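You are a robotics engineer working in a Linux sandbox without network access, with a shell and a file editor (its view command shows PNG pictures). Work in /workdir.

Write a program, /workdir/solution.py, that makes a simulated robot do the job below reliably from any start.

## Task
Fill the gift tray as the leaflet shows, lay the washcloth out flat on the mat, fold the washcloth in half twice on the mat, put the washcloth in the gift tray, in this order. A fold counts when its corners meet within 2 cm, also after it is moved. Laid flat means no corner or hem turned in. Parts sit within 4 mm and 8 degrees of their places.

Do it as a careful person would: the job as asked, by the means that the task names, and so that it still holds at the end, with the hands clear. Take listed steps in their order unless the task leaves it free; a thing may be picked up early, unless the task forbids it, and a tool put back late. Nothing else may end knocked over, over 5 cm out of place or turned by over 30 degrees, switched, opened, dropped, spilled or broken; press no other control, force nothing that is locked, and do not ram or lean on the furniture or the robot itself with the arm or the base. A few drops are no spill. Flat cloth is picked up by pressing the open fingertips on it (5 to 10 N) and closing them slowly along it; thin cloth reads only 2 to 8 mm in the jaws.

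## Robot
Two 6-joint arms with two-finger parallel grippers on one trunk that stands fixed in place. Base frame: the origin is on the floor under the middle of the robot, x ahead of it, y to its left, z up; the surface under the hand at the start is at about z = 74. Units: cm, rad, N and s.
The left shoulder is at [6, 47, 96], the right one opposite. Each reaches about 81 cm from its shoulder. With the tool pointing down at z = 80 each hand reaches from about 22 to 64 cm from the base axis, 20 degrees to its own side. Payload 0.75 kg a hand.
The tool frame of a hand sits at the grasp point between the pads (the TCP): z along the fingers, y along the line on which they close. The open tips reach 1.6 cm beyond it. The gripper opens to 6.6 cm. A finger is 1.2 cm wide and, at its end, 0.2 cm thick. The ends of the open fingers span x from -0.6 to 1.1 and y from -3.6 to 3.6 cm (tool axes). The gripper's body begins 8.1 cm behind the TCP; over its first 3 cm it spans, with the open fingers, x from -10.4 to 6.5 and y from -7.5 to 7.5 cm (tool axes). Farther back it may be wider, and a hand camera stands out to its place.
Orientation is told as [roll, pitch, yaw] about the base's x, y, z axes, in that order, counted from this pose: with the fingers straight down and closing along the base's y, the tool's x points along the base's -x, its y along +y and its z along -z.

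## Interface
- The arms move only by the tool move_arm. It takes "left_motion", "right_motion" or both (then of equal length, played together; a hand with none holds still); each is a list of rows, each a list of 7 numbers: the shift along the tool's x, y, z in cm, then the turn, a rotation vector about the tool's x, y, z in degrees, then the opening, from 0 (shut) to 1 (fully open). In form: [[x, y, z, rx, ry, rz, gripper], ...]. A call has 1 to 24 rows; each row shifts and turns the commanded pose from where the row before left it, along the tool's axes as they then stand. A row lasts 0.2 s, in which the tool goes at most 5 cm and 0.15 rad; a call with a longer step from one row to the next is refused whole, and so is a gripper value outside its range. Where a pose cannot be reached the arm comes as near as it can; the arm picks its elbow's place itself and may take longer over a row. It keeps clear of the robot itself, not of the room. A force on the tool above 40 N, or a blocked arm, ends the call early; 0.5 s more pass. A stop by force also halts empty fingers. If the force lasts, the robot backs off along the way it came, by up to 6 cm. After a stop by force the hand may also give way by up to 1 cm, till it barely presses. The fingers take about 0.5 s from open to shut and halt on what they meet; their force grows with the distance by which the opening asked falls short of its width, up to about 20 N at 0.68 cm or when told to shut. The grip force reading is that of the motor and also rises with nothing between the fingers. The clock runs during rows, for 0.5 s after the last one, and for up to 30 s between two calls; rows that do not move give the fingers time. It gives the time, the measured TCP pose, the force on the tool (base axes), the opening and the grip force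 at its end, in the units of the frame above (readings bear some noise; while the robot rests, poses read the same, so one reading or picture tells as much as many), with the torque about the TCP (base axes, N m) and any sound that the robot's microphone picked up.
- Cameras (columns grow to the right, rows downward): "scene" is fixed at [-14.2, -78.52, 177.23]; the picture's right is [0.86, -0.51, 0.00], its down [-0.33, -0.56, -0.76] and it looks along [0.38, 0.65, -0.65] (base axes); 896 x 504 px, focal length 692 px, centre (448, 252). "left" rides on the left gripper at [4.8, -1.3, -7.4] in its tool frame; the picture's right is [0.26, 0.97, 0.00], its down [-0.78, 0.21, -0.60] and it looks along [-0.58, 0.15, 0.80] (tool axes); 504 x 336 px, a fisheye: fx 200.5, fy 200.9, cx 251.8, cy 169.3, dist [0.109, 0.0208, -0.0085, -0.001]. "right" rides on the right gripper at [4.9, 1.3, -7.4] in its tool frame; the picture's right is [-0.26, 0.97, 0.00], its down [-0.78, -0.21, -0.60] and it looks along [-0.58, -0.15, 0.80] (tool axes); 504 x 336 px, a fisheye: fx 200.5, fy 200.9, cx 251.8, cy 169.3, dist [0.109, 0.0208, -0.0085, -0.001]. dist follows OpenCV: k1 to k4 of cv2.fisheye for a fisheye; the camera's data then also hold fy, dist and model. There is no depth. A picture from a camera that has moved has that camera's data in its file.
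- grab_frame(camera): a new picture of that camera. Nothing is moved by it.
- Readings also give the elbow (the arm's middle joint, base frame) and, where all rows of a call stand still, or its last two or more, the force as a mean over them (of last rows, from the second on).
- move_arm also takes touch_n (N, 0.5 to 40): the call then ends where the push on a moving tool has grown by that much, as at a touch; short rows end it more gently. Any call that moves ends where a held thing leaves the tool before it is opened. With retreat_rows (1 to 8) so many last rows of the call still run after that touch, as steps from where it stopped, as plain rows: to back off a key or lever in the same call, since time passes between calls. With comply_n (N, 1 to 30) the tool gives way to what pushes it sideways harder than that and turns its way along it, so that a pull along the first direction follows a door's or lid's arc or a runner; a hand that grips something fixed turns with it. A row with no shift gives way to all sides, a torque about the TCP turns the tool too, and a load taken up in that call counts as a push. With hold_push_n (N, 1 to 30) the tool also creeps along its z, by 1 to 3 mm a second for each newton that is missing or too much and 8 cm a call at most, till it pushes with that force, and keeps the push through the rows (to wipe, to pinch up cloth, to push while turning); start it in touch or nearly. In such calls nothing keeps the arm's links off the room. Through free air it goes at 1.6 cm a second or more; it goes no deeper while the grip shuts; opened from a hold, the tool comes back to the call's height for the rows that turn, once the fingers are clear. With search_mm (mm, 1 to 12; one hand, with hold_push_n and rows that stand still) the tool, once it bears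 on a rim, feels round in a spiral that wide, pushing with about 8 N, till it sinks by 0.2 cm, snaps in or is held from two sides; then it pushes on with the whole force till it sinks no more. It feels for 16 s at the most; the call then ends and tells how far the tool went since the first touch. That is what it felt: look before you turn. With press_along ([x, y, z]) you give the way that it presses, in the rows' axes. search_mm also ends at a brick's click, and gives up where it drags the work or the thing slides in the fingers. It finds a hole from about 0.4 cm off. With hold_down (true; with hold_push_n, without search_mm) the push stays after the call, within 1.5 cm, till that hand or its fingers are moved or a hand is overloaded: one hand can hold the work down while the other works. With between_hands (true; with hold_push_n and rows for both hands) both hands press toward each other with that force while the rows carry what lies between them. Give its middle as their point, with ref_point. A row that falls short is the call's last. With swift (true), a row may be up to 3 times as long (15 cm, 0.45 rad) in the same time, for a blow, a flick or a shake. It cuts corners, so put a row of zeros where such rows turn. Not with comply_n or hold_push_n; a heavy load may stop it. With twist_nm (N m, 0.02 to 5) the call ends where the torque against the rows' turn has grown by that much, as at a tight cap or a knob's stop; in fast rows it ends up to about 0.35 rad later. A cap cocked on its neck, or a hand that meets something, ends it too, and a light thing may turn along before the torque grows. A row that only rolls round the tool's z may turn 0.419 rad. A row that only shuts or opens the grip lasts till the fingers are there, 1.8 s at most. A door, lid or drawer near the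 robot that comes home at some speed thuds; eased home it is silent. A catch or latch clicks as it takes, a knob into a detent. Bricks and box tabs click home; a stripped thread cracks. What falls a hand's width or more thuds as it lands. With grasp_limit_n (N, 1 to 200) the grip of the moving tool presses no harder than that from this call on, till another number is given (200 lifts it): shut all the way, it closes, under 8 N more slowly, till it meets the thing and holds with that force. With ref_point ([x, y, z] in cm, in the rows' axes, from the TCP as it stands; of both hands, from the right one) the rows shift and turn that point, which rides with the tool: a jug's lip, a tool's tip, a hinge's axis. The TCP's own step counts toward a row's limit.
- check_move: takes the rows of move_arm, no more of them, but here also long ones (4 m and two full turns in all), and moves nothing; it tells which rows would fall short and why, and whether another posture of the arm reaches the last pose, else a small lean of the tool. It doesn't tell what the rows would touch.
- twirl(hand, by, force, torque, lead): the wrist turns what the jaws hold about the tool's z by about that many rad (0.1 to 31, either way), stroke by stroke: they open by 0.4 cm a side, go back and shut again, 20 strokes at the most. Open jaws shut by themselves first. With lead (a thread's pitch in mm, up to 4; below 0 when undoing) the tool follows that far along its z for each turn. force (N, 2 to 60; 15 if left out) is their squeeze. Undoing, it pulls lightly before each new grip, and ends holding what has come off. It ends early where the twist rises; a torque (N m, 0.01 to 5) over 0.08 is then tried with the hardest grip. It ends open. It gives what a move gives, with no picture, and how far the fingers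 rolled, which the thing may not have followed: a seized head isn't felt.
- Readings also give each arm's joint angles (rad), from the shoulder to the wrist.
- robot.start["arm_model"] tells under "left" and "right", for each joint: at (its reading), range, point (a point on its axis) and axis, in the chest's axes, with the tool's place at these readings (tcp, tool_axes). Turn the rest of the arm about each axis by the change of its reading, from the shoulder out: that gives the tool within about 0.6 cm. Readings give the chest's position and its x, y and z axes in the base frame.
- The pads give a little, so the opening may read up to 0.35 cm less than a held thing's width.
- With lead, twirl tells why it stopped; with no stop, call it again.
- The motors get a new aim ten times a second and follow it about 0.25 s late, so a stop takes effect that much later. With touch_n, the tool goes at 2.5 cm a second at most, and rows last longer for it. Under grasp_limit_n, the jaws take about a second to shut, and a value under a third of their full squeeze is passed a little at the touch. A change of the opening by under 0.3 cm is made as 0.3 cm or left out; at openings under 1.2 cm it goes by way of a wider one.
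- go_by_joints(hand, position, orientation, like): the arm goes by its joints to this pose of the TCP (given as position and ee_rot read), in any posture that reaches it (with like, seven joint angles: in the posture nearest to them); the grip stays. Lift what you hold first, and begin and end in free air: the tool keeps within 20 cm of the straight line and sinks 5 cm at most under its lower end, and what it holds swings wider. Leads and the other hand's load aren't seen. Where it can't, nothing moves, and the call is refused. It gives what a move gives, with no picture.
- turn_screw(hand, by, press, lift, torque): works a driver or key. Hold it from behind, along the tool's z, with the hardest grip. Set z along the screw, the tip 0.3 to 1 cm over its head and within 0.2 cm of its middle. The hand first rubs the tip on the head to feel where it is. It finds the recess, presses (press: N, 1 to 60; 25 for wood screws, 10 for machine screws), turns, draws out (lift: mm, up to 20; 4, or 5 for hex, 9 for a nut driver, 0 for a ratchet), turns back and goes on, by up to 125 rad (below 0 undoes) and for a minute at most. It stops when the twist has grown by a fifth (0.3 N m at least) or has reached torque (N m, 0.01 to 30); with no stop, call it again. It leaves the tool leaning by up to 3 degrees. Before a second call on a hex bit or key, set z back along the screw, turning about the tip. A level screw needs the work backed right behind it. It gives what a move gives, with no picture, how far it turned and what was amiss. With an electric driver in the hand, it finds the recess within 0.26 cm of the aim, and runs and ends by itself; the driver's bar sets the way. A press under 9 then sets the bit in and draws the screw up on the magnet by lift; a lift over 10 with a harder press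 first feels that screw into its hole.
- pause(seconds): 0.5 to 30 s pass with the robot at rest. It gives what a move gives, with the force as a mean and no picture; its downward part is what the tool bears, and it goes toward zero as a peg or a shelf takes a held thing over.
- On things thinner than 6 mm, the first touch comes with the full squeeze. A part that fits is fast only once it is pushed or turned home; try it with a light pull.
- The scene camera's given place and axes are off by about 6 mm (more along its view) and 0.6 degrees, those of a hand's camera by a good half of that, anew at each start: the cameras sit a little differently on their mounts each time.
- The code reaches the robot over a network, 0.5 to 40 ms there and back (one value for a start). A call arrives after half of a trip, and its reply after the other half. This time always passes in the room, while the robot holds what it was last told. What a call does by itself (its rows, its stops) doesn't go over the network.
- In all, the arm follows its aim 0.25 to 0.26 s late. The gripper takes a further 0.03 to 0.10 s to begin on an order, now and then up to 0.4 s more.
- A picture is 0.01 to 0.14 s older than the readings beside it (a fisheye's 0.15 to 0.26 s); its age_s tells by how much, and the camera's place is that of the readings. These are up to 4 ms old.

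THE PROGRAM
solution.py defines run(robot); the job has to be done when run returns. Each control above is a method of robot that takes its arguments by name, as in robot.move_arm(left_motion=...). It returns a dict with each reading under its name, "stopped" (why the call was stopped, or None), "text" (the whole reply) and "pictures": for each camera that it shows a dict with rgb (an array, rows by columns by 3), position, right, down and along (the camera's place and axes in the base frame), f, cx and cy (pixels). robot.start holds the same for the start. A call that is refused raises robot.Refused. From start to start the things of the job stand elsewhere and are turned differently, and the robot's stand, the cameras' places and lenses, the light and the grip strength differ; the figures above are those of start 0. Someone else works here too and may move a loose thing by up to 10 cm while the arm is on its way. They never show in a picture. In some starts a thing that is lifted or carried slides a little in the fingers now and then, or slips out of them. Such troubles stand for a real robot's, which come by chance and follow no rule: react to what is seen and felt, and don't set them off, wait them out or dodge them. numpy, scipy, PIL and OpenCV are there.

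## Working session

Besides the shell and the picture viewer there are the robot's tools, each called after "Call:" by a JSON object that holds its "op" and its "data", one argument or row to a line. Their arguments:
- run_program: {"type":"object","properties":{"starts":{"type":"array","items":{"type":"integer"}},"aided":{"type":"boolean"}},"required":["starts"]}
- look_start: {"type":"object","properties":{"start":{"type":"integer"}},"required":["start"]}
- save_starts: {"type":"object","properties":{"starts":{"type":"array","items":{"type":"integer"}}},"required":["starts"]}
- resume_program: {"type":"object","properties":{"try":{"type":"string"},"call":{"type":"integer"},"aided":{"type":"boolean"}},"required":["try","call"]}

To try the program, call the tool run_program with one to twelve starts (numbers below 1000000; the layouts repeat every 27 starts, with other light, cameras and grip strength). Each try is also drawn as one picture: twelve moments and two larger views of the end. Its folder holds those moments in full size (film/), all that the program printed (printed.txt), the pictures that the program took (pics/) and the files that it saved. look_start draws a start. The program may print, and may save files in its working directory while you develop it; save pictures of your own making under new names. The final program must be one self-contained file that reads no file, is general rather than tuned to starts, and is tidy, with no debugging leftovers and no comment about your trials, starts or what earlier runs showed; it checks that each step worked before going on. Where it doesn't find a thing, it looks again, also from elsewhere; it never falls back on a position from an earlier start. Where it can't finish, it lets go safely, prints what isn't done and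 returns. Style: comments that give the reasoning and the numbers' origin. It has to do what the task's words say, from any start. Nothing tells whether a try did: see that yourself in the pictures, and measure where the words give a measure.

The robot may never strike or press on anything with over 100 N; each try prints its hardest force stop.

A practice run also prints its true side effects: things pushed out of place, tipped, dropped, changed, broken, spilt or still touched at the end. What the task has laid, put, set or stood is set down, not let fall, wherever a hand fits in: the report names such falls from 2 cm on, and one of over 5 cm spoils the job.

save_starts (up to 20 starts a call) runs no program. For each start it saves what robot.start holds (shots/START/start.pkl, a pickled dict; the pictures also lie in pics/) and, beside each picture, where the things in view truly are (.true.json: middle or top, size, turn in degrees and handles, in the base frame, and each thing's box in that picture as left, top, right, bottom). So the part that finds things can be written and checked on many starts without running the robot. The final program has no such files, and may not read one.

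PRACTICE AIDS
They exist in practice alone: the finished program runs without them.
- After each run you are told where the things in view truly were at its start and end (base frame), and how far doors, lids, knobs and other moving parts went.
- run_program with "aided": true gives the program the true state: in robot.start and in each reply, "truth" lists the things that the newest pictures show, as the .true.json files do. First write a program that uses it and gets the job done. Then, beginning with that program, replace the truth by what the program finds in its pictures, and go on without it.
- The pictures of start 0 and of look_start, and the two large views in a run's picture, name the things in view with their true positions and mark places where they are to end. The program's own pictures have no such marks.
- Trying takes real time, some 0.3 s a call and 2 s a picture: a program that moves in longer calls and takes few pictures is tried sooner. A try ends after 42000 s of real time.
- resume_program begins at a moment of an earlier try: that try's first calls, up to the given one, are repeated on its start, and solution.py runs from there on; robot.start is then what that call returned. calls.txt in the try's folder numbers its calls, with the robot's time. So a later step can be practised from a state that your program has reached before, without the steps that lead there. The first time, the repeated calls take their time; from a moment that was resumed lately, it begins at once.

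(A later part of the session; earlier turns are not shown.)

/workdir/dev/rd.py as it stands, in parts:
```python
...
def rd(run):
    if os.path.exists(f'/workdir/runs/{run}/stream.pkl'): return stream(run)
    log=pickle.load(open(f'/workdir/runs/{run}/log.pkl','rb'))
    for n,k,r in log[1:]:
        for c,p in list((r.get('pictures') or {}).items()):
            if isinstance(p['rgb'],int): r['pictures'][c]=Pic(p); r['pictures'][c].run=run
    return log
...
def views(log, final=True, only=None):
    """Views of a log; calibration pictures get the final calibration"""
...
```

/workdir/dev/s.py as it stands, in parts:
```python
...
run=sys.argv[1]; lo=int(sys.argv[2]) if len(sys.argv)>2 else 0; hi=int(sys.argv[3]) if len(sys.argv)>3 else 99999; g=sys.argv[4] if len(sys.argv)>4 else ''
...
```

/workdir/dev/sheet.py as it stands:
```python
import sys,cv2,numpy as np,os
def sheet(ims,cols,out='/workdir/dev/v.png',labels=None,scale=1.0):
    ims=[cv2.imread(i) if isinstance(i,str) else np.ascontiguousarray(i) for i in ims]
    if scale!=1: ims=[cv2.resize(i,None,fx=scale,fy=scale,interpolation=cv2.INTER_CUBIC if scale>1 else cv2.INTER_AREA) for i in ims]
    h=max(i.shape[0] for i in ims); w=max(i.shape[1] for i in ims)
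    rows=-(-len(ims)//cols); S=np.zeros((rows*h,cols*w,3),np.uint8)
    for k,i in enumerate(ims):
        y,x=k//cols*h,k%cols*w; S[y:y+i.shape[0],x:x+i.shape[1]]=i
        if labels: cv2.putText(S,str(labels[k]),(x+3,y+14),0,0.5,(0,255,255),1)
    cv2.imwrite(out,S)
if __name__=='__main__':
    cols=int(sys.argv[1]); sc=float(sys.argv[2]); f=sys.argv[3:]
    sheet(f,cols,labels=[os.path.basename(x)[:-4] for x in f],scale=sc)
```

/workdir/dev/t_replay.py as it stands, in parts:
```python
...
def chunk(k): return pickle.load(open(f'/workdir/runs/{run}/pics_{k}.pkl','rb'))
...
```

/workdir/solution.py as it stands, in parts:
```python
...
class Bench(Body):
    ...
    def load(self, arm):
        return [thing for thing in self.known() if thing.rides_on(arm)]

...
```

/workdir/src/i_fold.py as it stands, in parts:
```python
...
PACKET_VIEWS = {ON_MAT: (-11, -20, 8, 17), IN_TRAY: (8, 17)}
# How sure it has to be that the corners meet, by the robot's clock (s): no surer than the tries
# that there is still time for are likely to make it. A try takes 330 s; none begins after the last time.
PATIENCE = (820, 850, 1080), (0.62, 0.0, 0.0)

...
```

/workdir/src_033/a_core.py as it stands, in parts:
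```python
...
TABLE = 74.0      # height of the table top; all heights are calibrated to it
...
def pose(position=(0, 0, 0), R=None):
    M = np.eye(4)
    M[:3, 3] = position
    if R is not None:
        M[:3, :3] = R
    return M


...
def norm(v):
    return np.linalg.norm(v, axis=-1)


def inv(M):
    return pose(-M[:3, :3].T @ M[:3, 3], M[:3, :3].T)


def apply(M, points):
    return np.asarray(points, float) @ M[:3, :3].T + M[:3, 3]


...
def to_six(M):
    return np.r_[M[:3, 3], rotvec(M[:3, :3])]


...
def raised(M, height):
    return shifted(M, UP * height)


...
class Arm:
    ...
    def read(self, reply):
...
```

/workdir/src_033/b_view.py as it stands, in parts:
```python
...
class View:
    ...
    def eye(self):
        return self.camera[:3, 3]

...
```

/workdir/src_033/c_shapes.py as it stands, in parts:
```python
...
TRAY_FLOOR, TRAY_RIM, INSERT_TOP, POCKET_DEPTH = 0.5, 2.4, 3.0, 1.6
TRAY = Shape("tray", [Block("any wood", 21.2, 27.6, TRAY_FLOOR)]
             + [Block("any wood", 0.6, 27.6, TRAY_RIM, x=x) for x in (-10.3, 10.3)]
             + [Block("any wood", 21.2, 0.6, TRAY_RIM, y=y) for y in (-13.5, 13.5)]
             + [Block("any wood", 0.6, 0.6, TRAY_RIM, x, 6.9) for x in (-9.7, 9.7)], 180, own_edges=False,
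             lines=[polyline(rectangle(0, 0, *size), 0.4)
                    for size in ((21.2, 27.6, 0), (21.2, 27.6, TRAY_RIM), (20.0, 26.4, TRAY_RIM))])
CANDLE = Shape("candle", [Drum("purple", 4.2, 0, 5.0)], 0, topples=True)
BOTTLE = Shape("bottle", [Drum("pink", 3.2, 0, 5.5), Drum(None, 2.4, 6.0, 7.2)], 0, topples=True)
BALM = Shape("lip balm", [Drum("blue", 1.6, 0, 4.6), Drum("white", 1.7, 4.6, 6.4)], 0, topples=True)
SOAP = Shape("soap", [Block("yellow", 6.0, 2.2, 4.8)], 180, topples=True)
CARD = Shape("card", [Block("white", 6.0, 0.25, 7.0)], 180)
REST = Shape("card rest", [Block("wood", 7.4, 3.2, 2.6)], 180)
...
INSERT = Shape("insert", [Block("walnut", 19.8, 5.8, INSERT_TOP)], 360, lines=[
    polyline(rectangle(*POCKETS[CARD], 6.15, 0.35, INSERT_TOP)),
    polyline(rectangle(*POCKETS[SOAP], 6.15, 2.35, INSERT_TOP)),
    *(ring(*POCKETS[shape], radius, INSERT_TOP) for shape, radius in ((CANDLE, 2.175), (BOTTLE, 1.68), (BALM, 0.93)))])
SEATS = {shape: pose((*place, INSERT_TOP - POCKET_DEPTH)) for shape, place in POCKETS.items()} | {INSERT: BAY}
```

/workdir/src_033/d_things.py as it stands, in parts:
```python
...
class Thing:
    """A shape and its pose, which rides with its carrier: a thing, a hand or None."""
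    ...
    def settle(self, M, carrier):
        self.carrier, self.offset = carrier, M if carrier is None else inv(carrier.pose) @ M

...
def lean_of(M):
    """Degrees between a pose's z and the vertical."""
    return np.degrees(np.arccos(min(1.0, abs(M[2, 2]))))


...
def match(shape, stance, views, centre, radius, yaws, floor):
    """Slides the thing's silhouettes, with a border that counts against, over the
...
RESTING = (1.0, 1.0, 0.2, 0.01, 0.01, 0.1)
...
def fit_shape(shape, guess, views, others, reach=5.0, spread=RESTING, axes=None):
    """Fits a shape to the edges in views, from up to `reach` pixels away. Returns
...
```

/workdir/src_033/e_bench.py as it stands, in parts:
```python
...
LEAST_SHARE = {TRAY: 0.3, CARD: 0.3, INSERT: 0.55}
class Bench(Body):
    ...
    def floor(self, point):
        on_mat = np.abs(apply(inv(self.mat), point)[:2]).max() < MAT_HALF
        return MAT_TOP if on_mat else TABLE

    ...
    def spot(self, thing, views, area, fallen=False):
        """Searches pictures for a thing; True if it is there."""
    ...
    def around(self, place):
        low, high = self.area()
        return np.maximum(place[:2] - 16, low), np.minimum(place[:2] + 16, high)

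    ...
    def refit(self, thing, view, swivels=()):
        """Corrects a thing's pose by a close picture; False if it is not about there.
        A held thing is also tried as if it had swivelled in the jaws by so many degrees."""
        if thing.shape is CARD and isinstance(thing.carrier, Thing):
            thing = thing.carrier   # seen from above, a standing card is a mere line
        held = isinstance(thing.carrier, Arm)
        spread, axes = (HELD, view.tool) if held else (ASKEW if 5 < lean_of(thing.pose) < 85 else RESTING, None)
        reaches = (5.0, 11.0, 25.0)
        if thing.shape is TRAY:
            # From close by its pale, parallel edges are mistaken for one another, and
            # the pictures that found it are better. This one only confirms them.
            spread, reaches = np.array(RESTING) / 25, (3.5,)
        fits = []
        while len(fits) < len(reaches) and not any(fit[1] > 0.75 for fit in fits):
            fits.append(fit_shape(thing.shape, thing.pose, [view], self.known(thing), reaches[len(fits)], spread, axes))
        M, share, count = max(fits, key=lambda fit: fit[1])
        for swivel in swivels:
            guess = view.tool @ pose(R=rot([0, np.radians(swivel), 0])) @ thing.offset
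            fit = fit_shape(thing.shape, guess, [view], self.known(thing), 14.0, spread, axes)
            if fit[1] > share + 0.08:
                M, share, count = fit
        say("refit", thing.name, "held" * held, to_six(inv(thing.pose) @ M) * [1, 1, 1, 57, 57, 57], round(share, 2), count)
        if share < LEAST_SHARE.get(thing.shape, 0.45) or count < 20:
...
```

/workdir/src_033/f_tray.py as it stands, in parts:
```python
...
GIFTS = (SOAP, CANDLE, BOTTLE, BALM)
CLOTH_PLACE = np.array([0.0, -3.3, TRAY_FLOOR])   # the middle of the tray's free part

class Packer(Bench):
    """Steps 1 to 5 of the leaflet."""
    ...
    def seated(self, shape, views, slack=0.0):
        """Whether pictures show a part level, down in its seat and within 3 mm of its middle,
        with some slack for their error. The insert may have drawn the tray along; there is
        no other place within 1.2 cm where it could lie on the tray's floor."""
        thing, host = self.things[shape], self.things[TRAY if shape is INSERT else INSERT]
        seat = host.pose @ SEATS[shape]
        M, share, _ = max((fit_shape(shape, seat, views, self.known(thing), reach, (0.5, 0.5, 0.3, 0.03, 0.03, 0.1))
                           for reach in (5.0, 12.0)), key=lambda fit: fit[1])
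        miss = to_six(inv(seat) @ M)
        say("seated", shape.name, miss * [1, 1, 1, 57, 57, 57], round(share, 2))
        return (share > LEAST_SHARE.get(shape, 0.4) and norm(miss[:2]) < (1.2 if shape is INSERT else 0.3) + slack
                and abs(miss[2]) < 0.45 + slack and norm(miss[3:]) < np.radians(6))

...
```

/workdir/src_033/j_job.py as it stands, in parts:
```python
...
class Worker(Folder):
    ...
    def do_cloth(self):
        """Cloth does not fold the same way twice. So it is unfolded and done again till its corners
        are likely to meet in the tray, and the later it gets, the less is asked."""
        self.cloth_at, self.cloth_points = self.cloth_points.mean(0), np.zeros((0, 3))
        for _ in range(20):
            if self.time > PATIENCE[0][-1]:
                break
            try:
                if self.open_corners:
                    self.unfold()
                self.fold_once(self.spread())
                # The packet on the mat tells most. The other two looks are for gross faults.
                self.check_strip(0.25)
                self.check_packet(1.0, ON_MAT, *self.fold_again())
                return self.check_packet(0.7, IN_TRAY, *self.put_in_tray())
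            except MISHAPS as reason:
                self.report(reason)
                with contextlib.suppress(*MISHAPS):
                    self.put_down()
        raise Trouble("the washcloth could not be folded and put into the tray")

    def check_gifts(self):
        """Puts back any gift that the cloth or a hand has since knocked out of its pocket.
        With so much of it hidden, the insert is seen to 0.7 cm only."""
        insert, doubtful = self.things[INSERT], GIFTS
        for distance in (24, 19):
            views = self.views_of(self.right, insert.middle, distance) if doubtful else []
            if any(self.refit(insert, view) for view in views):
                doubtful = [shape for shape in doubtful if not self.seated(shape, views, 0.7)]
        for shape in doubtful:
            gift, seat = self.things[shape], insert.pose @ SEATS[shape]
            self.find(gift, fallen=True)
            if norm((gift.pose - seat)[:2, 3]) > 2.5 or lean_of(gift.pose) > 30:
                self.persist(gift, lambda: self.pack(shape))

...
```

```bash
cd /workdir; cat dev/t_b1.py | cut -c1-200 | head -40; cat > dev/t_d5.py <<'E'
import numpy as np, itertools
np.set_printoptions(precision=2,suppress=True,linewidth=200)
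C={513:([34.6,-29.3,-115],[[27.6,-18.9,75.4],[27.5,-19.8,75.1],[28.4,-19.6,74.8],[28.0,-20.2,76.8]]),
515:([42.9,-41.9,5],[[49.8,-50.6,74.8],[49.8,-50.9,75.3],[50.2,-51.5,75.7],[49.9,-49.9,77.7]]),
516:([36.5,-41.4,-157],[[38.7,-30.0,75.3],[39.2,-29.5,76.1],[37.8,-30.4,77.9],[38.9,-30.5,74.8]]),
519:([44.3,-41.6,22],[[54.2,-47.5,74.8],[54.3,-46.0,77.2],[54.9,-47.5,76.3],[54.2,-47.9,75.3]]),
521:([45.3,-51.4,33],[[44.4,-63.3,75.4],[45.1,-63.3,76.4],[45.9,-62.3,77.2],[45.2,-63.0,74.9]]),
523:([44.3,-44.8,-18],[[47.6,-55.9,74.8],[47.0,-55.2,76.9],[48.0,-56.7,75.7],[46.9,-56.7,75.2]]),
527:([39.3,-40.4,-5],[[47.6,-50.5,74.8],[47.1,-51.2,75.0],[47.1,-51.2,75.8],[47.2,-49.1,77.6]]),
532:([40.1,-58.1,-173],[[45.7,-47.5,75.6],[44.3,-48.0,77.3],[44.7,-48.2,74.8],[45.4,-48.6,75.2]]),
534:([44.9,-49.4,9],[[51.4,-58.3,75.3],[51.5,-58.7,75.9],[51.0,-57.2,77.5],[51.6,-57.9,74.8]])}
import subprocess,re
A=[]
for s,(t,c) in C.items():
    c=np.array(c); c=c[np.argsort(c[:,2])]
    txt=subprocess.run(['python3','dev/s.py',f'033_start{s}','0','999','size'],capture_output=True,text=True).stdout.strip().splitlines()[-1]
    b=np.radians(float(txt.split()[-1])); way=np.array([np.cos(b),np.sin(b)]); out=np.array([-way[1],way[0]])
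    a=np.radians(t[2]); mid=np.array(t[:2])-3.3*np.array([-np.sin(a),np.cos(a)])
    out*=np.sign((c[:,:2].mean(0)-mid)@out)
    r=(c[:,:2]-c[2,:2])@np.c_[way,out]; A.append(r); print(s,r.ravel(),((c[2,:2]-mid)@np.c_[way,out]))
A=np.array(A); print(A.mean(0).ravel(),A.std(0).ravel())
def gaps(A): return np.array([max(np.linalg.norm(a-b) for a,b in itertools.combinations(r,2)) for r in A])
for dw in (-.3,0,.3):
    print(dw,[ (round(gaps(A+np.array([[0,0],[0,0],[dw,do],[dw,do]])).mean(),2),round(gaps(A+np.array([[0,0],[0,0],[dw,do],[dw,do]])).max(),2)) for do in (-.3,0,.3)])
for i,j in itertools.combinations(range(4),2): print(i,j,np.linalg.norm(A[:,i]-A[:,j],axis=1))
E
python3 dev/t_d5.py | sed 's/np.float64//g'; cat src/h_layers.py; sed -n 1,135p src/j_job.py
```

```text
import sys; sys.path.insert(0,'/workdir/dev')
from rd import *
D={489:(19,[34.6,-39.1],[[38.0,-30.3,76.6],[36.9,-31.5,74.7],[37.6,-30.0,74.8],[38.3,-29.6,75.3]]),
492:(-159,[47.5,-45],[[43.0,-53.6,75.3],[43.3,-53.6,74.8],[44.6,-53.4,76.4],[42.6,-53.9,75.9]]),
497:(-162,[46.7,-53.5],[[42.6,-61.6,75.2],[42.7,-62.9,75.9],[43.8,-62.4,76.6],[43.6,-61.9,74.8]]),
509:(-143,[45.2,-27.6],[[36.4,-25.7,74.8],[35.6,-25.8,77.1],[34.7,-26.1,75.4],[36.1,-26.6,75.3]]),
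510:(-54,[50.1,-36.9],[[47.8,-45.6,77.3],[48.5,-46.9,76.2],[48.3,-46.5,75.2],[47.7,-45.4,74.8]]),
511:(33,[38,-47.8],[[40.6,-38.6,75.2],[39.9,-38.9,74.8],[39.4,-38.8,76.6],[39.9,-37.7,75.5]])}
for s,(b,m,C) in D.items():
    C=np.array(C); way=heading(b); out=heading(b+90); out=out*np.sign(out[:2]@(C[:,:2].mean(0)-m))
    X=np.c_[C@way,C@out,C[:,2]-74.5]; X[:,:2]-=X[:,:2].max(0); o=np.argsort(X[:,2]); print(s,o,X[o].round(1).tolist(),cdist(X[:,:2],X[:,:2]).max().round(2))
    print('    open corner vs goal',((C[:,:2]-m)@np.c_[way[:2],out[:2]]).mean(0).round(1))
513 [-1.   -0.37 -0.23 -0.88  0.    0.   -0.84 -1.07] [6.97 6.97]
515 [-0.96 -0.24 -0.66 -0.29  0.    0.   -1.63 -0.02] [7.43 5.81]
516 [-0.62 -0.84 -0.64 -0.3   0.    0.   -1.62 -0.37] [6.78 6.96]
519 [-0.34 -0.61  0.01 -0.81  0.    0.   -1.6   0.2 ] [7.02 6.81]
521 [-0.25 -0.19  0.58 -0.39  0.    0.   -1.22 -0.38] [6.76 6.45]
523 [-0.67 -0.59  0.28 -1.06  0.    0.   -1.19 -1.35] [7.24 6.83]
527 [-0.63  0.58  0.    0.    0.    0.   -2.07  0.36] [8.44 7.11]
532 [-1.1  -0.53 -0.47 -1.04  0.    0.   -1.46 -0.27] [7.07 6.3 ]
534 [-0.78  0.2  -0.41 -0.05  0.    0.   -1.55 -0.31] [6.74 5.3 ]
[-0.71 -0.29 -0.17 -0.53  0.    0.   -1.47 -0.36] [0.27 0.42 0.4  0.39 0.   0.   0.33 0.52]
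-0.3 [((1.79), (2.37)), ((1.8), (2.4)), ((1.85), (2.46))]
0 [((1.69), (2.1)), ((1.7), (2.1)), ((1.73), (2.17))]
0.3 [((1.64), (2.1)), ((1.64), (2.1)), ((1.69), (2.1))]
0 1 [0.92 0.3  0.54 0.4  0.85 1.06 0.86 0.81 0.45]
0 2 [1.06 0.98 1.04 0.7  0.32 0.89 0.86 1.22 0.81]
0 3 [0.72 0.71 1.1  1.5  0.99 0.92 1.46 0.45 0.92]
1 2 [0.91 0.72 0.71 0.81 0.7  1.1  0.   1.14 0.41]
1 3 [0.64 1.   0.98 1.9  1.8  1.5  2.1  1.25 1.17]
2 3 [1.36 1.63 1.66 1.62 1.28 1.8  2.1  1.49 1.58]


# ---------------------------------------------------------------------------
# How the corners of the folded cloth lie on one another
# ---------------------------------------------------------------------------

NEAR_END, FAR_END, ON_MAT, IN_TRAY = range(4)   # both ends of the strip, then the packet in two places
# The layers of a fold lie 0.55 cm apart, so the second fold leaves the inner one pi * 0.55 =
# 1.75 cm too long. A slant of the first fold moves a part of that to the strip's other end.
# For that the upper layer stands out by this much at the near end, and short at the far one.
SURPLUS, SKEW = 1.75, np.array([0.7, -0.65])
# Carrying the packet pushes its upper half out by 0.3 and 0.6 cm, so the second fold lays it a little short.
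END_SHORT = np.array([0.3, 0.3])
FACING = np.array([heading(angle)[:2] for angle in (12, 34, 56, 78)])


class Corner:
    """An open corner of the folded cloth: the point of the floor where its outermost
    edges cross, and the two directions that they face."""

    def __init__(self, stage, point, first, second):
        self.stage, self.point, self.first, self.second = stage, point, first, second
        self.axes = np.c_[first, second, UP]

    def at(self, *offset):
        return self.point + self.axes @ offset

    def edge(self, view):
        """The points of a picture's outline round the corner, in its axes; None if they are hidden."""
        outline = Outline([view], (self.point[:2] - 11, self.point[:2] + 11), self.point[2], 0.08)
        spots = ((outline.points - self.point) @ self.axes)[:, :2]
        own = norm(spots - spots[spots.sum(1).argmax()]) < 3
        return spots[own] if outline.area > 20 and outline.real[own].all() else None

    def follow(self, view):
        """Moves the point to where a picture from above shows it; returns that sight."""
        spots = self.edge(view)
        if spots is None or norm(spots.max(0)) > 5:
            raise Lost("the washcloth is no longer where it was")
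        self.point = self.at(*spots.max(0), 0)
        return (view.eye - self.point) @ self.axes, ((spots - spots.max(0)) @ FACING.T).max(0)

    def sight(self, view):
        """The camera's place, and how far out it sees the cloth reach in some directions."""
        spots = self.edge(view)
        return None if spots is None else ((view.eye - self.point) @ self.axes, (spots @ FACING.T).max(0))


class Layers:
    """The layers of plain cloth cannot be told apart in a picture, but its outline is seen to
    1 mm, and a slanted view shifts high corners against low ones. So many guesses are drawn from
    the way that folds scatter, and each wanders till it fits the outlines that have been seen."""

    def __init__(self, chance):
        self.chance, self.sights, self.base = chance, {}, None
        self.luck = chance.normal(size=(200, 32))

    @staticmethod
    def corners(luck):
        """For each stage the corners of all guesses, from the lowest layer up, in a Corner's axes."""
        wild = np.sinh(0.5 * luck) / 0.5   # big slips are less rare than a bell curve has them
        # The means and spreads are measured ones, in cm. The first fold is off at each end
        # across the strip (skew) and along it (slide), partly at both ends alike.
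        skew = SKEW + 0.3 * (wild[:, :1] + wild[:, 1:3])
        slide = 0.3 * (skew[:, :1] - skew[:, 1:]) + (0.35, 0.05) + 0.18 * (wild[:, 3:4] + wild[:, 4:6])
        near, far = np.c_[-slide[:, 0], skew[:, 0]], np.c_[slide[:, 1], skew[:, 1]]
        # The second fold lays the near pair of corners on the far pair.
        upper = near + (SURPLUS, -0.1) + (0.27, 0.3) * wild[:, 6:8]
        lower = far + (0.0, 0.12) + (0.08, 0.18) * wild[:, 8:10]
        packet = np.stack([-lower, lower, upper, -upper], 1) / 2
        packet[:, 2:] += (0.5, 0.3) * wild[:, None, 10:12] - END_SHORT
        # Carrying shears the layers a little, and the outermost ones are held least well.
        carried = packet + ((-0.35, -0.4), (0, -0.2), (0.1, 0.1), (0, 0.3))
        carried += ((0.3, 0.35), (0.2, 0.3), (0.15, 0.2), (0.25, 0.2)) * wild[:, 12:20].reshape(-1, 4, 2)
        places = np.hstack([np.stack([0 * near, near, 0 * far, far], 1), packet, carried])
        # Corners float above the floor: by so much, give or take so much.
        usual, spread = np.array([(0.35, 0.2), (1.05, 0.5)] * 2 + [(0.3, 0.12), (0.8, 0.25), (1.5, 0.5), (2.75, 0.45)] * 2).T
        stages = np.split(np.dstack([places, np.maximum(0.2, usual + spread * wild[:, 20:])]), (2, 4, 8), axis=1)
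        return [stage - stage.max(1, keepdims=True) * (1, 1, 0) for stage in stages]

    @staticmethod
    def misses(corners, sight):
        """How much farther than the guesses a picture shows the cloth to reach."""
        eye, reach = sight
        shadows = eye[:2] + (corners - eye)[..., :2] * eye[2] / (eye[2] - corners[..., 2:])
        return reach - (shadows @ FACING.T).max(1)

    def misfit(self, luck):
        """Minus the log of each guess's likelihood. A shift of all corners together is free."""
        total, stages = 0.0, self.corners(luck)
        for stage, sights in self.sights.items():
            misses = np.stack([self.misses(stages[stage], sight) for sight in sights], 1)
            shifts = misses @ np.linalg.pinv(FACING).T
            misses -= shifts.mean(1, keepdims=True) @ FACING.T
            total = total + 4 * np.log1p((misses ** 2).mean(2) / 0.16 ** 2).sum(1)
            if stage == ON_MAT:   # the lower pair is still where it was seen before the fold, to 0.2 cm
                drift = stages[stage][:, :2, :2].mean(1) + shifts[:, 0] - self.base
                total = total + 3 * np.log1p((drift ** 2).sum(1) / 0.38 ** 2)
        return total

    def sift(self):
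        """Metropolis steps that keep the bell curve of the luck, at first with a lenient misfit."""
        misfit, shape = self.misfit(self.luck), self.luck.shape
        for leniency in np.maximum(np.geomspace(8, 0.125, 900), 1):
            share = self.chance.uniform(size=shape) ** 2 * (self.chance.uniform(size=shape) < 0.12)
            luck = np.sqrt(1 - share ** 2) * self.luck + share * self.chance.normal(size=shape)
            new = self.misfit(luck)
            better = new - misfit < leniency * self.chance.exponential(size=len(luck))
            self.luck[better], misfit[better] = luck[better], new[better]

    def middle(self, corner, view):
        """The point of the floor under the mean of a corner's layers, by a new picture from above."""
        corners = self.corners(self.luck)[corner.stage]
        shift = np.linalg.pinv(FACING) @ self.misses(corners, corner.follow(view)).mean(0)
        return corner.at(*corners.mean((0, 1))[:2] + shift, 0)

    def odds(self):
        """The share of the guesses in which all corners meet within 2 cm, at every stage."""
        places = [corners[..., :2] for corners in self.corners(self.luck)]
        return np.all([norm(stage[:, None] - stage[:, :, None]).max((1, 2)) < 2 for stage in places], axis=0).mean()


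# ---------------------------------------------------------------------------
# Putting the folded cloth into the tray, and the job as a whole
# ---------------------------------------------------------------------------

# The packet is gripped at one open edge, so far inside its open corners along and across that
# edge. Laid down again, its middle trails so far behind the fingertips, and since it hung
# from off its middle, it has turned by so many degrees.
PACKET_GRIP, PACKET_MIDDLE, PACKET_TURN = np.array([-3.8, -2.25]), np.array([2.5, 4.9]), 3
# The fingertips' way along that edge's direction, their height and their tilt. They rise over
# the packet, so that it is not dragged, and come down trailing it, so that nothing turns under.
PACKET_LIFT = ((-1, 3.2, 25), (-3.8, 6.3, 20), (-10, 11, 10), (-10.5, 16, 5))
PACKET_LAY = ((-12.7, 16.5, 5), (-10.9, 11.5, 10), (-3.8, 6.3, 20), (-1, 3.2, 25), (0, 1.5, 25))
# The opening and the tilt, step by step, as the jaws close on it. They open the same way back.
PACKET_JAWS = ((FULL_OPEN, 12), (4.4, 17), (2.3, 26))
PACKET_HANG = 17.5   # from the grip to the farthest corner
PACKET_WIDTH = 4.4 * CLOTH_LAYER   # the least that the jaws read on four layers with a little slack


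class Worker(Folder):

    def packet_path(self, point, out, yaw, steps):
        return [self.scooping(self.right, point + along * out + height * UP, -out, tilt, yaw) for along, height, tilt in steps]

    def aloft(self, M):
        """A pose raised till the hanging packet clears the gifts."""
        return self.right.leaning(raised(M, self.top(self.things[TRAY]) + PACKET_HANG - tips_of(M)[2]), TIPS)

    def roll_on(self, path):
        """The right wrist's widest roll on a path; None if it is out of reach or passes the roll's end."""
        rolls = [self.right.solve(M)[5] for M in path] if self.right.can(*path) else None
        return np.abs(rolls).max() if rolls and np.ptp(rolls) < 2 else None

    def work_jaws(self, steps):
        """Takes the right hand through some poses, each with an opening. As the cloth
        buckles between the jaws, the robot may take it for lost and stop."""
        for M, opening in steps:
            any(self.move_both({self.right: [M]}, 4, {self.right: opening}, free=False) for _ in range(2))

    def tray_lay(self, way, out, yaw):
        """The cost of laying the packet into the tray with its open edges facing two ways, the
        hand's path and its steps for letting go; or None. Where the wall is in the hand's
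        way, the packet goes a little off the middle."""
        arm, tray = self.right, self.things[TRAY].pose
        for shy in (0, 0.4, 0.8, 1.2, 1.6):
            point = apply(tray, CLOTH_PLACE) + (PACKET_MIDDLE - (0, shy)) @ (way, out)
            path = self.packet_path(point, out, yaw, PACKET_LAY)
            steps = [(self.lowered(self.scooping(arm, point, -out, tilt, yaw), opening, point[2] + 0.2), opening)
                     for opening, tilt in PACKET_JAWS[::-1]]
            roll = self.roll_on([self.aloft(path[0])] + path + [M for M, _ in steps])
            if roll is not None and all(self.clear_of_things(M, opening) for M, opening in [(M, 1.5) for M in path] + steps):
                # The open corner is best seen if it points away from the insert and to where the hand can go.
                eye = apply(tray, CLOTH_PLACE) + 17 * (way + out)
                awkward = max(0.0, 22 - eye[0], norm((eye - arm.shoulder)[:2]) - 52) / 5 + 2 * (way @ tray[:3, 1] > 0.5)
                return roll / 4 + awkward + 2 * shy, path, steps, way, out
        return None

    def tray_lays(self, corner, yaw):
        """For a grip with some yaw, the lays in which the gripped edge ends at one of the three free walls."""
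        change = yaw_of(self.things[TRAY].pose) - PACKET_TURN * np.linalg.det(corner.axes) - bearing(corner.second)
        lays = [self.tray_lay(spin(turn) @ corner.first, spin(turn) @ corner.second, yaw + turn)
                for turn in change + np.array([0, 180, -90])]
        return list(filter(None, lays))

    def packet_yaw(self, corner):
        """The right hand's yaw for taking the packet to the tray, and a pose for looking at it first."""
        arm, out, plans = self.right, corner.second, []
        for yaw in bearing(out) + np.array([90, -90]):
            path = self.packet_path(corner.at(*PACKET_GRIP - 0.6, 0), out, yaw, ((0, -1, 12), (0, -1, 26)) + PACKET_LIFT)
            above = arm.viewing(corner.at(-1, -1, 0), 21, yaw, 0, 5)
            roll = None if above is None else self.roll_on([above, *path, self.aloft(path[-1])])
            if roll is not None:
                plans += [(cost + roll / 4 + 5 * (roll > 2.85), yaw, above) for cost, *_ in self.tray_lays(corner, yaw)]
        if not plans:
            raise Lost("the washcloth cannot be carried to the tray")
        return min(plans, key=lambda plan: plan[0])[1:]

    def take_packet(self, corner):
        """Scoops up all four layers; returns the hand's yaw. The jaws close by steps while the hand
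        tilts, so that the outer finger stays on the mat and the inner one does not ruck the top layer."""
        arm, out = self.right, corner.second
        for last in (False, False, True):
            yaw, above = self.packet_yaw(corner)
            self.travel(arm, above, FULL_OPEN)
            point = self.layers.middle(corner, self.look(arm)) + PACKET_GRIP @ (corner.first, out)
            self.stage("cbefore", arm)
            self.go({arm: self.packet_path(point, out, yaw, ((0, 7, 12), (0, 3.6, 12)))}, 15)
            self.go({arm: self.packet_path(point, out, yaw, ((0, 2.6, 12),))}, 5)
            self.work_jaws([(self.bearing_down(arm, self.scooping(arm, point, -out, tilt, yaw), opening), opening)
                            for opening, tilt in PACKET_JAWS])
            self.grip(arm, 0)
            self.stage("cshut", arm)
            # If the lowest layer was missed, the cloth springs back when it is let go.
            if arm.width > (3.5 * CLOTH_LAYER if last else PACKET_WIDTH):
                self.go({arm: self.packet_path(point, out, yaw, PACKET_LIFT)}, 12)
                self.stage("chang", arm)
                return yaw
            self.release([arm], opening=FULL_OPEN)
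        raise Lost("the pinch did not take all four layers")

    def tray_stayed(self, view):
        """Whether bare ground begins within 1.2 cm of each wall that shows past the hanging cloth."""
        ground, clear = view.mask("table") | view.mask("mat"), view.clear & ~view.mask("cloth")
        corners = apply(self.things[TRAY].pose, rectangle(0, 0, *TRAY.size[:2], TRAY_RIM))
        for start, end in zip(corners, np.roll(corners, -1, axis=0)):
            outer, inner = (np.linspace(start, end, 20)[2:-2] + side * np.cross(unit(end - start), UP) for side in (1.2, -1.2))
            shown = (np.minimum(view.at(clear, outer), view.at(clear, inner)) > 0.99) & self.in_sight(view.eye, outer)
            right = view.at(ground, outer) - view.at(ground, inner) > 0.5
            say("wall", shown.sum(), right[shown].sum())
            if shown.sum() > 5 and right[shown].mean() < 0.3:
                return False
        return True

    def over_tray(self, corner, yaw):
        """Brings the hanging packet over the gifts to where it is to come down; returns that lay."""
        arm, lays = self.right, self.tray_lays(corner, yaw)
        if not lays:
            raise Lost("the tray is out of reach")
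        _, path, *rest = min(lays, key=lambda lay: lay[0])
        self.go({arm: [self.aloft(arm.tool), self.aloft(path[0])]}, 15)
        return path, *rest

    def put_in_tray(self):
        """Returns the directions that the packet's open edges face in the tray."""
        arm, (corner,), tray = self.right, self.open_corners, self.things[TRAY]
        yaw = self.take_packet(corner)
        path, steps, way, out = self.over_tray(corner, yaw)
        if not self.tray_stayed(self.look(arm)):
            self.find(tray)
            path, steps, way, out = self.over_tray(corner, yaw)
        self.go({arm: path}, 10)
        self.stage("claid", arm)
        self.cloth_at = apply(tray.pose, CLOTH_PLACE)
        # The outer finger draws the layers flat again, as it gathered them.
```

```bash
cd /workdir; cat > dev/t_d6.py <<'E'
exec(open('/workdir/dev/rd.py').read())
import re
out=[]
for run in ['033_start519','032_start509','032_start510','033_start527','033_start513','033_start523']:
    log=rd(run); ns=[]; seated=False
    for n,k,r in log:
        if n=='note' and k['tag']=='say':
            if k['text'].startswith('seated insert'): seated=True
            if k['text'].startswith('DONE fill_tray'): break
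            if seated and re.match(r'refit (soap|candle|bottle|lip balm|card) held',k['text']): ns.append((k['n'],k['text'].split(' held')[0][6:]))
    notes={k['n']:k for n,k,r in log if n=='note' and k['tag']=='view'}
    vs={v.n:v for v in views(log,only={n for n,_ in ns})}
    for n,name in ns:
        if n not in vs: continue
        P=notes[n]['things']; others=[]
        for s in (TRAY,REST,CARD,SOAP,CANDLE,BOTTLE,BALM):
            t=Thing(s); t.settle(P[s.name],None); others.append(t)
        g=P[INSERT.name]; line=f'{run[-3:]} {name:9s}'
        for sz,guess in ((0.2,g),(0.06,raised(g,74.5-g[2,3])),(0.03,raised(g,74.5-g[2,3]))):
            fits=[]
            for reach in (5.,11.,25.):
                if not any(f[1]>.75 for f in fits): fits.append(fit_shape(INSERT,guess,[vs[n]],others,reach,(1,1,sz,.01,.01,.1)))
            M,share,count=max(fits,key=lambda f:f[1]); line+=f' | {apply(inv(g),M[:3,3])[:2]} z{M[2,3]-74.5:+.2f} {share:.2f}'
        print(line)
E
python3 dev/t_d6.py
```

```text
519 card      | [-0.01 -0.01] z-0.05 0.85 | [-0.01  0.01] z-0.03 0.85 | [-0.01  0.02] z-0.01 0.85
519 soap      | [ 0.22 -0.07] z-0.03 0.84 | [ 0.22 -0.07] z-0.03 0.85 | [ 0.22 -0.07] z-0.02 0.85
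519 candle    | [-0.15 -0.09] z+0.00 0.68 | [-0.15 -0.09] z+0.00 0.69 | [-0.15 -0.09] z+0.00 0.68
519 bottle    | [0.14 0.05] z-0.02 0.79 | [0.14 0.07] z-0.01 0.80 | [0.14 0.07] z-0.00 0.79
519 lip balm  | [0.08 0.27] z+0.38 0.80 | [0.08 0.06] z+0.04 0.70 | [0.08 0.04] z+0.01 0.71
509 card      | [-0.09 -0.06] z-0.03 0.91 | [-0.09 -0.05] z-0.02 0.91 | [-0.09 -0.04] z-0.01 0.91
509 soap      | [0.02 0.06] z+0.03 0.87 | [0.02 0.06] z+0.03 0.87 | [0.02 0.06] z+0.02 0.87
509 bottle    | [0.78 0.01] z+0.14 0.61 | [ 0.77 -0.01] z+0.03 0.69 | [ 0.77 -0.01] z+0.00 0.71
509 candle    | [ 0. -0.] z-0.04 0.00 | [ 0. -0.] z+0.00 0.00 | [ 0. -0.] z+0.00 0.00
509 candle    | [0.2  0.06] z-0.11 0.71 | [0.21 0.02] z-0.03 0.71 | [0.22 0.01] z-0.01 0.71
509 lip balm  | [0.39 0.1 ] z+0.30 0.60 | [0.12 0.02] z-0.00 0.57 | [0.12 0.02] z-0.00 0.57
510 card      | [-0.01 -0.01] z-0.01 0.91 | [-0.01 -0.01] z-0.01 0.91 | [-0.01 -0.01] z-0.00 0.91
510 soap      | [ 0.13 -0.14] z+0.07 0.80 | [ 0.13 -0.14] z+0.06 0.80 | [ 0.12 -0.14] z+0.03 0.81
510 candle    | [-0.2  0. ] z+0.06 0.78 | [-0.18 -0.01] z+0.03 0.77 | [-0.17 -0.02] z+0.01 0.79
510 bottle    | [ 0.31 -0.15] z+0.04 0.74 | [ 0.31 -0.17] z-0.00 0.76 | [ 0.31 -0.17] z-0.00 0.75
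510 bottle    | [-0.24  0.13] z+0.12 0.65 | [-0.05  0.13] z+0.05 0.66 | [-0.07  0.12] z+0.02 0.67
510 bottle    | [0.16 0.1 ] z+0.03 0.42 | [0.16 0.09] z+0.01 0.42 | [0.16 0.09] z+0.00 0.42
510 bottle    | [-0.03 -0.09] z+0.03 0.82 | [-0.02 -0.11] z-0.00 0.83 | [-0.02 -0.11] z-0.00 0.83
510 lip balm  | [ 0.24 -0.02] z+0.20 0.74 | [ 0.26 -0.12] z+0.02 0.73 | [ 0.26 -0.13] z+0.01 0.73
527 card      | [ 0.03 -0.04] z-0.07 0.88 | [ 0.03 -0.02] z-0.04 0.89 | [ 0.02 -0.01] z-0.01 0.89
527 soap      | [-0.18  0.19] z+0.26 0.57 | [0.04 0.09] z+0.00 0.55 | [0.04 0.09] z+0.00 0.55
527 candle    | [-0.01 -0.02] z-0.05 0.81 | [-0.03 -0.01] z-0.02 0.81 | [-0.03 -0.  ] z-0.01 0.81
527 bottle    | [ 0.34 -0.08] z-0.00 0.79 | [ 0.35 -0.08] z-0.02 0.80 | [ 0.34 -0.08] z-0.00 0.80
527 lip balm  | [ 0.1  -0.08] z+0.08 0.77 | [ 0.13 -0.08] z-0.01 0.76 | [ 0.13 -0.08] z-0.00 0.76
513 card      | [ 0.02 -0.05] z+0.11 0.80 | [ 0.03 -0.03] z+0.05 0.81 | [ 0.03 -0.01] z+0.02 0.82
513 soap      | [ 0.03 -0.06] z+0.01 0.79 | [ 0.04 -0.06] z-0.00 0.79 | [ 0.04 -0.06] z-0.00 0.79
513 candle    | [-0.04  0.09] z-0.05 0.66 | [-0.04  0.08] z-0.02 0.66 | [-0.03  0.07] z-0.01 0.64
513 bottle    | [0.15 0.01] z+0.06 0.78 | [ 0.13 -0.  ] z+0.01 0.74 | [ 0.13 -0.  ] z+0.00 0.73
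513 lip balm  | [-0.09 -0.02] z-0.02 0.78 | [-0.1  -0.01] z-0.01 0.78 | [-0.1  -0.01] z-0.00 0.78
523 card      | [ 0.01 -0.05] z-0.07 0.88 | [ 0.01 -0.03] z-0.04 0.87 | [ 0.01 -0.01] z-0.01 0.87
523 soap      | [-0.13  0.16] z+0.14 0.56 | [-0.03  0.09] z-0.00 0.61 | [-0.03  0.09] z-0.00 0.61
523 candle    | [ 0.01 -0.03] z-0.08 0.80 | [-0.01 -0.01] z-0.04 0.80 | [-0.02  0.01] z-0.01 0.80
523 bottle    | [0.05 0.01] z-0.09 0.76 | [0.04 0.04] z-0.03 0.76 | [0.03 0.05] z-0.01 0.75
523 lip balm  | [-0.05  0.03] z-0.04 0.72 | [-0.05  0.04] z-0.01 0.71 | [-0.05  0.05] z-0.00 0.71
```

```bash
cd /workdir; python3 - <<'E'
import re
def sub(f,a,b):
    s=open(f).read(); assert s.count(a)==1,(f,a,s.count(a)); open(f,'w').write(s.replace(a,b))
sub('src/e_bench.py','''        reaches = (5.0, 11.0, 25.0)
        if thing.shape is TRAY:
''','''        start, reaches = thing.pose, (5.0, 11.0, 25.0)
        if thing.shape is INSERT and thing.seated:
            # A picture of its end alone leaves the height open by 4 mm, but it stands on the tray's floor.
            start, spread = raised(start, TABLE + TRAY_FLOOR - start[2, 3]), np.multiply(RESTING, (1, 1, 0.3, 1, 1, 1))
        if thing.shape is TRAY:
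''')
sub('src/e_bench.py','fits.append(fit_shape(thing.shape, thing.pose, [view],','fits.append(fit_shape(thing.shape, start, [view],')
sub('src/f_tray.py','''CLOTH_PLACE = np''','''# The share of its edge points that a seated part shows at least, where it is not 0.4. The slim
# lip balm shows 0.75 or more; wedged at a slant, it still lets half of them fit an upright one.
SEATED_SHARE = {**LEAST_SHARE, BALM: 0.62}
CLOTH_PLACE = np''')
sub('src/f_tray.py','share > LEAST_SHARE.get(shape, 0.4)','share > SEATED_SHARE.get(shape, 0.4)')
E
cat > dev/t_d7.py <<'E'
exec(open('/workdir/dev/rd.py').read())
def say(*a): pass
for run in ('033_start516','033_start532','033_start513','032_start489','032_start511','033_start519'):
    log=rd(run); notes={k['n']:k for n,k,r in log if n=='note' and k['tag']=='view'}
    t0=[k['n'] for n,k,r in log if n=='note' and k['tag']=='say' and k['text']=='DONE do_cloth'][0]
    vs=views(log,only={n for n in notes if n>t0})
    class R: start=log[0][2]; Refused=Exception
    for V in zip(vs[::2],vs[1::2]):
        w=Packer(R()); w.mat=[k for n,k,r in log if n=='note' and k['tag']=='cal'][0]['mat']
        P=notes[V[1].n]['things']; T=w.things
        T[TRAY].settle(P[TRAY.name],None); T[INSERT].settle(P[INSERT.name],T[TRAY]); T[INSERT].seated=True
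        for s in (CARD,SOAP,CANDLE,BOTTLE,BALM): T[s].settle(T[INSERT].pose@SEATS[s],T[INSERT])
        ok=w.spot(T[BALM],list(V),w.around(T[BALM].middle),True); M=T[BALM].pose
        print(run,[v.n for v in V],ok,'lean',lean_of(M).round(),to_six(inv(T[INSERT].pose@SEATS[BALM])@M)[:3],flush=True)
E
timeout 170 python3 dev/t_d7.py &
cat >> dev/t_d5.py <<'E'
D={489:(19,[34.6,-39.1],[[38.0,-30.3,76.6],[36.9,-31.5,74.7],[37.6,-30.0,74.8],[38.3,-29.6,75.3]]),
492:(-159,[47.5,-45],[[43.0,-53.6,75.3],[43.3,-53.6,74.8],[44.6,-53.4,76.4],[42.6,-53.9,75.9]]),
497:(-162,[46.7,-53.5],[[42.6,-61.6,75.2],[42.7,-62.9,75.9],[43.8,-62.4,76.6],[43.6,-61.9,74.8]]),
509:(-143,[45.2,-27.6],[[36.4,-25.7,74.8],[35.6,-25.8,77.1],[34.7,-26.1,75.4],[36.1,-26.6,75.3]]),
510:(-54,[50.1,-36.9],[[47.8,-45.6,77.3],[48.5,-46.9,76.2],[48.3,-46.5,75.2],[47.7,-45.4,74.8]]),
511:(33,[38,-47.8],[[40.6,-38.6,75.2],[39.9,-38.9,74.8],[39.4,-38.8,76.6],[39.9,-37.7,75.5]])}
B=[]
for s,(b,m,c) in D.items():
    c=np.array(c); c=c[np.argsort(c[:,2])]; b=np.radians(b); way=np.array([np.cos(b),np.sin(b)]); out=np.array([-way[1],way[0]]); out*=np.sign(out@(c[:,:2].mean(0)-m))
    r=(c[:,:2]-c[2,:2])@np.c_[way,out]; r[2:]-=.3; B.append(r)
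P=np.concatenate([A,B]); P-=P[:,2:3]; rng=np.random.default_rng(0)
print('POOL',P.mean(0).ravel())
X=rng.multivariate_normal(P.mean(0).ravel(),np.cov(P.reshape(len(P),-1).T)+.01*np.eye(8),4000).reshape(-1,4,2)
def ok(X): return (np.linalg.norm(X[:,:,None]-X[:,None],axis=-1).max((1,2))<2).mean()
for dw in (-.15,0,.15,.3): print('POOL',dw,[round(ok(X+np.array([[0,0],[0,0],[dw,do],[dw,do]])),3) for do in (-.3,-.15,0,.15)])
E
python3 dev/t_d5.py | grep POOL | sed 's/np.float64//g'; wait
```

```text
033_start516 [586, 589] False lean 0.0 [ 0. -0.  0.]
POOL [-0.82 -0.32 -0.16 -0.47  0.    0.   -1.36 -0.32]
POOL -0.15 [(0.81), (0.806), (0.8), (0.783)]
POOL 0 [(0.847), (0.848), (0.84), (0.825)]
POOL 0.15 [(0.867), (0.862), (0.854), (0.842)]
POOL 0.3 [(0.864), (0.857), (0.846), (0.824)]
033_start516 [592, 595] False lean 0.0 [ 0. -0.  0.]
033_start516 [598, 601] True lean 0.0 [ 0.27 -0.02  0.05]
033_start532 [595, 598] False lean 0.0 [-0.  0.  0.]
033_start532 [601, 604] False lean 0.0 [-0.  0.  0.]
033_start532 [607, 610] True lean 0.0 [ 0.03  0.01 -0.06]
033_start513 [649, 652] False lean 0.0 [ 0. -0.  0.]
033_start513 [655, 658] False lean 0.0 [ 0. -0.  0.]
033_start513 [661, 664] True lean 0.0 [-0.02  0.15 -0.01]
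032_start489 [713, 716] False lean 0.0 [-0.  0.  0.]
032_start489 [719, 722] False lean 0.0 [0. 0. 0.]
032_start489 [725, 728] True lean 0.0 [ 0.13 -0.39  0.07]
032_start511 [503, 506] False lean 0.0 [-0. -0.  0.]
032_start511 [509, 512] False lean 0.0 [-0.  0.  0.]
032_start511 [515, 518] False lean 0.0 [-0. -0.  0.]
032_start511 [521, 530] False lean 0.0 [-0. -0.  0.]
032_start511 [533, 536] True lean 0.0 [ 0.11  0.05 -0.25]
032_start511 [539, 542] True lean 0.0 [ 0.05  0.07 -0.17]
032_start511 [545, 548] True lean 0.0 [ 0.09 -0.02 -0.24]
032_start511 [551, 554] True lean 0.0 [ 0.03  0.05 -0.16]
032_start511 [557, 560] True lean 0.0 [ 0.09 -0.   -0.31]
032_start511 [563, 566] True lean 0.0 [-0.01 -0.04 -0.1 ]
032_start511 [575, 578] True lean 0.0 [ 0.09  0.08 -0.32]
032_start511 [581, 584] True lean 0.0 [ 0.08  0.12 -0.22]
032_start511 [587, 590] True lean 0.0 [ 0.1   0.13 -0.27]
032_start511 [593, 596] True lean 0.0 [ 0.03  0.13 -0.23]
032_start511 [599, 602] True lean 0.0 [ 0.12  0.18 -0.34]
032_start511 [605, 608] True lean 0.0 [ 0.05  0.07 -0.33]
032_start511 [611, 614] True lean 0.0 [ 0.11  0.08 -0.39]
032_start511 [617, 620] True lean 0.0 [ 0.06  0.02 -0.19]
032_start511 [623, 631] True lean 3.0 [-0.17  0.07 -0.1 ]
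032_start511 [638, 647] True lean 26.0 [-0.02  0.09  1.83]
032_start511 [662, 665] True lean 90.0 [2.61 2.16 0.88]
032_start511 [668, 671] False lean 0.0 [-0. -0.  0.]
032_start511 [674, 677] True lean 0.0 [ 0.13 -0.09 -0.08]
032_start511 [680, 683] False lean 0.0 [-0. -0.  0.]
032_start511 [686, 689] True lean 0.0 [ 0.11 -0.06 -0.13]
033_start519 [545, 548] True lean 22.0 [-0.31  0.01  1.09]
033_start519 [551, 554] True lean 23.0 [-0.74 -0.22  1.48]
033_start519 [557, 560] True lean 18.0 [-0.17 -0.04  1.39]
```

```bash
cd /workdir; python3 - <<'E'
def sub(f,a,b):
    s=open(f).read(); assert s.count(a)==1,(f,a,s.count(a)); open(f,'w').write(s.replace(a,b))
sub('src/h_layers.py','END_SHORT = np.array([0.3, 0.3])','END_SHORT = np.array([0.15, 0.4])')
sub('src/j_job.py','lean_of(gift.pose) > 30:','lean_of(gift.pose) > 15:')
sub('src/j_job.py','''        for _ in range(20):
            if self.time > PATIENCE[0][-1]:
''','''        for attempt in range(20):
            if attempt >= 2 and self.time > PATIENCE[0][-1]:
''')
sub('src/i_fold.py','''# How sure it has to be that the corners meet, by the robot's clock (s): no surer than the tries
# that there is still time for are likely to make it. A try takes 330 s; none begins after the last time.
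PATIENCE = (820, 850, 1080), (0.62, 0.0, 0.0)''','''# How sure it has to be that the corners meet, by the robot's clock (s): no surer than folding again
# is likely to make it. That takes 330 s; after the last time, only a second folding is still begun.
PATIENCE = (900, 1100, 1130, 1300), (0.7, 0.6, 0.0, 0.0)''')
E
cat dev/t_replay.py | cut -c1-180; cat src/_head.py src/z_run.py; python3 dev/final.py; python3 dev/undef.py | tail -2; cp solution.py /tmp/clean.py; (time timeout 280 python3 dev/t_replay.py 033_start521 1200) 2>&1 | tail -12
```

```text
"""Replays a logged run's replies to solution.py: exceptions, memory"""
import sys,pickle,resource,time,traceback,functools,cv2,numpy as np; sys.path.insert(0,'/workdir')
import solution as S
run=sys.argv[1]; LIMIT=float(sys.argv[2])
log=pickle.load(open(f'/workdir/runs/{run}/log.pkl','rb'))
@functools.lru_cache(1)
def chunk(k): return pickle.load(open(f'/workdir/runs/{run}/pics_{k}.pkl','rb'))
class End(BaseException): pass
class Replay:
    class Refused(Exception): pass
    start=log[0][2]; calls=[e for e in log[1:] if e[0]!='note' and e[1].get('camera')!='scene']; i=0; last=None; off=0
    def step(s,name,k):
        n,kk,r=s.calls[s.i]
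        if name=='grab_frame':
            while not(n==name and kk['camera']==k['camera']): s.i+=1; s.off+=1; n,kk,r=s.calls[s.i]
            s.i+=1; p=dict(r['pictures'][k['camera']]); v=p['rgb']; p['rgb']=cv2.imdecode(chunk(v//70)[v%70],cv2.IMREAD_UNCHANGED); return dict(pictures={k['camera']:p})
        if n=='grab_frame': s.off+=1; return s.last
        s.i+=1; s.last=r
        if r['time']>LIMIT: raise End()
        return r
    def __getattr__(s,name): return lambda **k:s.step(name,k)
import os; os.chdir('/tmp')
R=Replay()
try: S.run(R)
except End: pass
print('off',R.off,'rss MB',resource.getrusage(resource.RUSAGE_SELF).ru_maxrss//1024,'cpu',round(time.process_time()))
"""Fills a gift tray, folds a washcloth twice and lays it in the tray, with two soft arms.

The arms' readings are off by some degrees, so both are first calibrated on the ruled mat.
The tray, its insert, the card and the gifts are found by colour and fitted by their edges,
and each part is swept into its seat at a tilt, since the seats are tighter than the arms are exact.
The washcloth is hung up and laid down till it lies flat, folded by its hems, and carried to
the tray. Pictures from several sides tell how its corners lie; a doubtful fold is done again.

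Each class builds on the one before: Body moves the arms, Bench finds and handles rigid things,
Packer fills the tray, Spreader lays the cloth flat, Folder folds it, and Worker ends the job.
Lengths are in cm, in the robot's base frame.
"""


def run(robot):
    worker = Worker(robot)
    to_do = {"finding the things": worker.take_stock, "filling the gift tray": worker.fill_tray,
             "laying the washcloth flat, folding it twice and putting it in the tray": worker.do_cloth,
             "checking that the gifts are still in their places": worker.check_gifts}
    try:
        for name, step in list(to_do.items()):
            step()
            del to_do[name]
        print(f"Done. By the pictures, the washcloth's corners are {worker.layers.odds():.0%} likely to meet within 2 cm.")
    except Exception as reason:   # whatever has gone wrong, the hands must still let go safely
        print(f"Stopped, because {reason}. Not done: {'; '.join(to_do)}.")
    worker.stand_clear()
3065 lines; longest 129
unknown attrs {'product': 709, 'x': 761, 'Refused': 349, 'default_rng': 2609, 'suppress': 2819, 'grab_frame': 445, 'permutations': 2511, 'fun': 764}
never read ['run']
Traceback (most recent call last):
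  File "/workdir/dev/t_replay.py", line 5, in <module>
    log=pickle.load(open(f'/workdir/runs/{run}/log.pkl','rb'))
                    ~~~~^^^^^^^^^^^^^^^^^^^^^^^^^^^^^^^^^^^^^
FileNotFoundError: [Errno 2] No such file or directory: '/workdir/runs/033_start521/log.pkl'

real	0m0.631s
user	0m0.745s
sys	0m0.076s
```

```bash
cd /workdir; python3 - <<'E'
s=open('dev/t_replay.py').read()
s=s.replace("log=pickle.load(open(f'/workdir/runs/{run}/log.pkl','rb'))","import rd as RD; log=RD.rd(run)")
s=s.replace("p=dict(r['pictures'][k['camera']]); v=p['rgb']; p['rgb']=cv2.imdecode(chunk(v//70)[v%70],cv2.IMREAD_UNCHANGED);","q=r['pictures'][k['camera']]; p=dict(q); p['rgb']=q['rgb'];")
open('dev/t_replay2.py','w').write(s)
E
(timeout 240 python3 dev/t_replay2.py 033_start521 1200 2>&1 | tail -8 | sed 's/^/521: /') & (timeout 240 python3 dev/t_replay2.py 033_start519 372 2>&1 | tail -8| sed 's/^/519: /'); wait; cmp solution.py /tmp/clean.py && echo same
```

```text
519: off 69 rss MB 303 cpu 32
521:     reply = getattr(self.robot, control)(**arguments)
521:   File "/workdir/dev/t_replay2.py", line 21, in <lambda>
521:     def __getattr__(s,name): return lambda **k:s.step(name,k)
521:                                                ~~~~~~^^^^^^^^
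521:   File "/workdir/dev/t_replay2.py", line 13, in step
521:     n,kk,r=s.calls[s.i]
521:            ~~~~~~~^^^^^
521: IndexError: list index out of range
same
```

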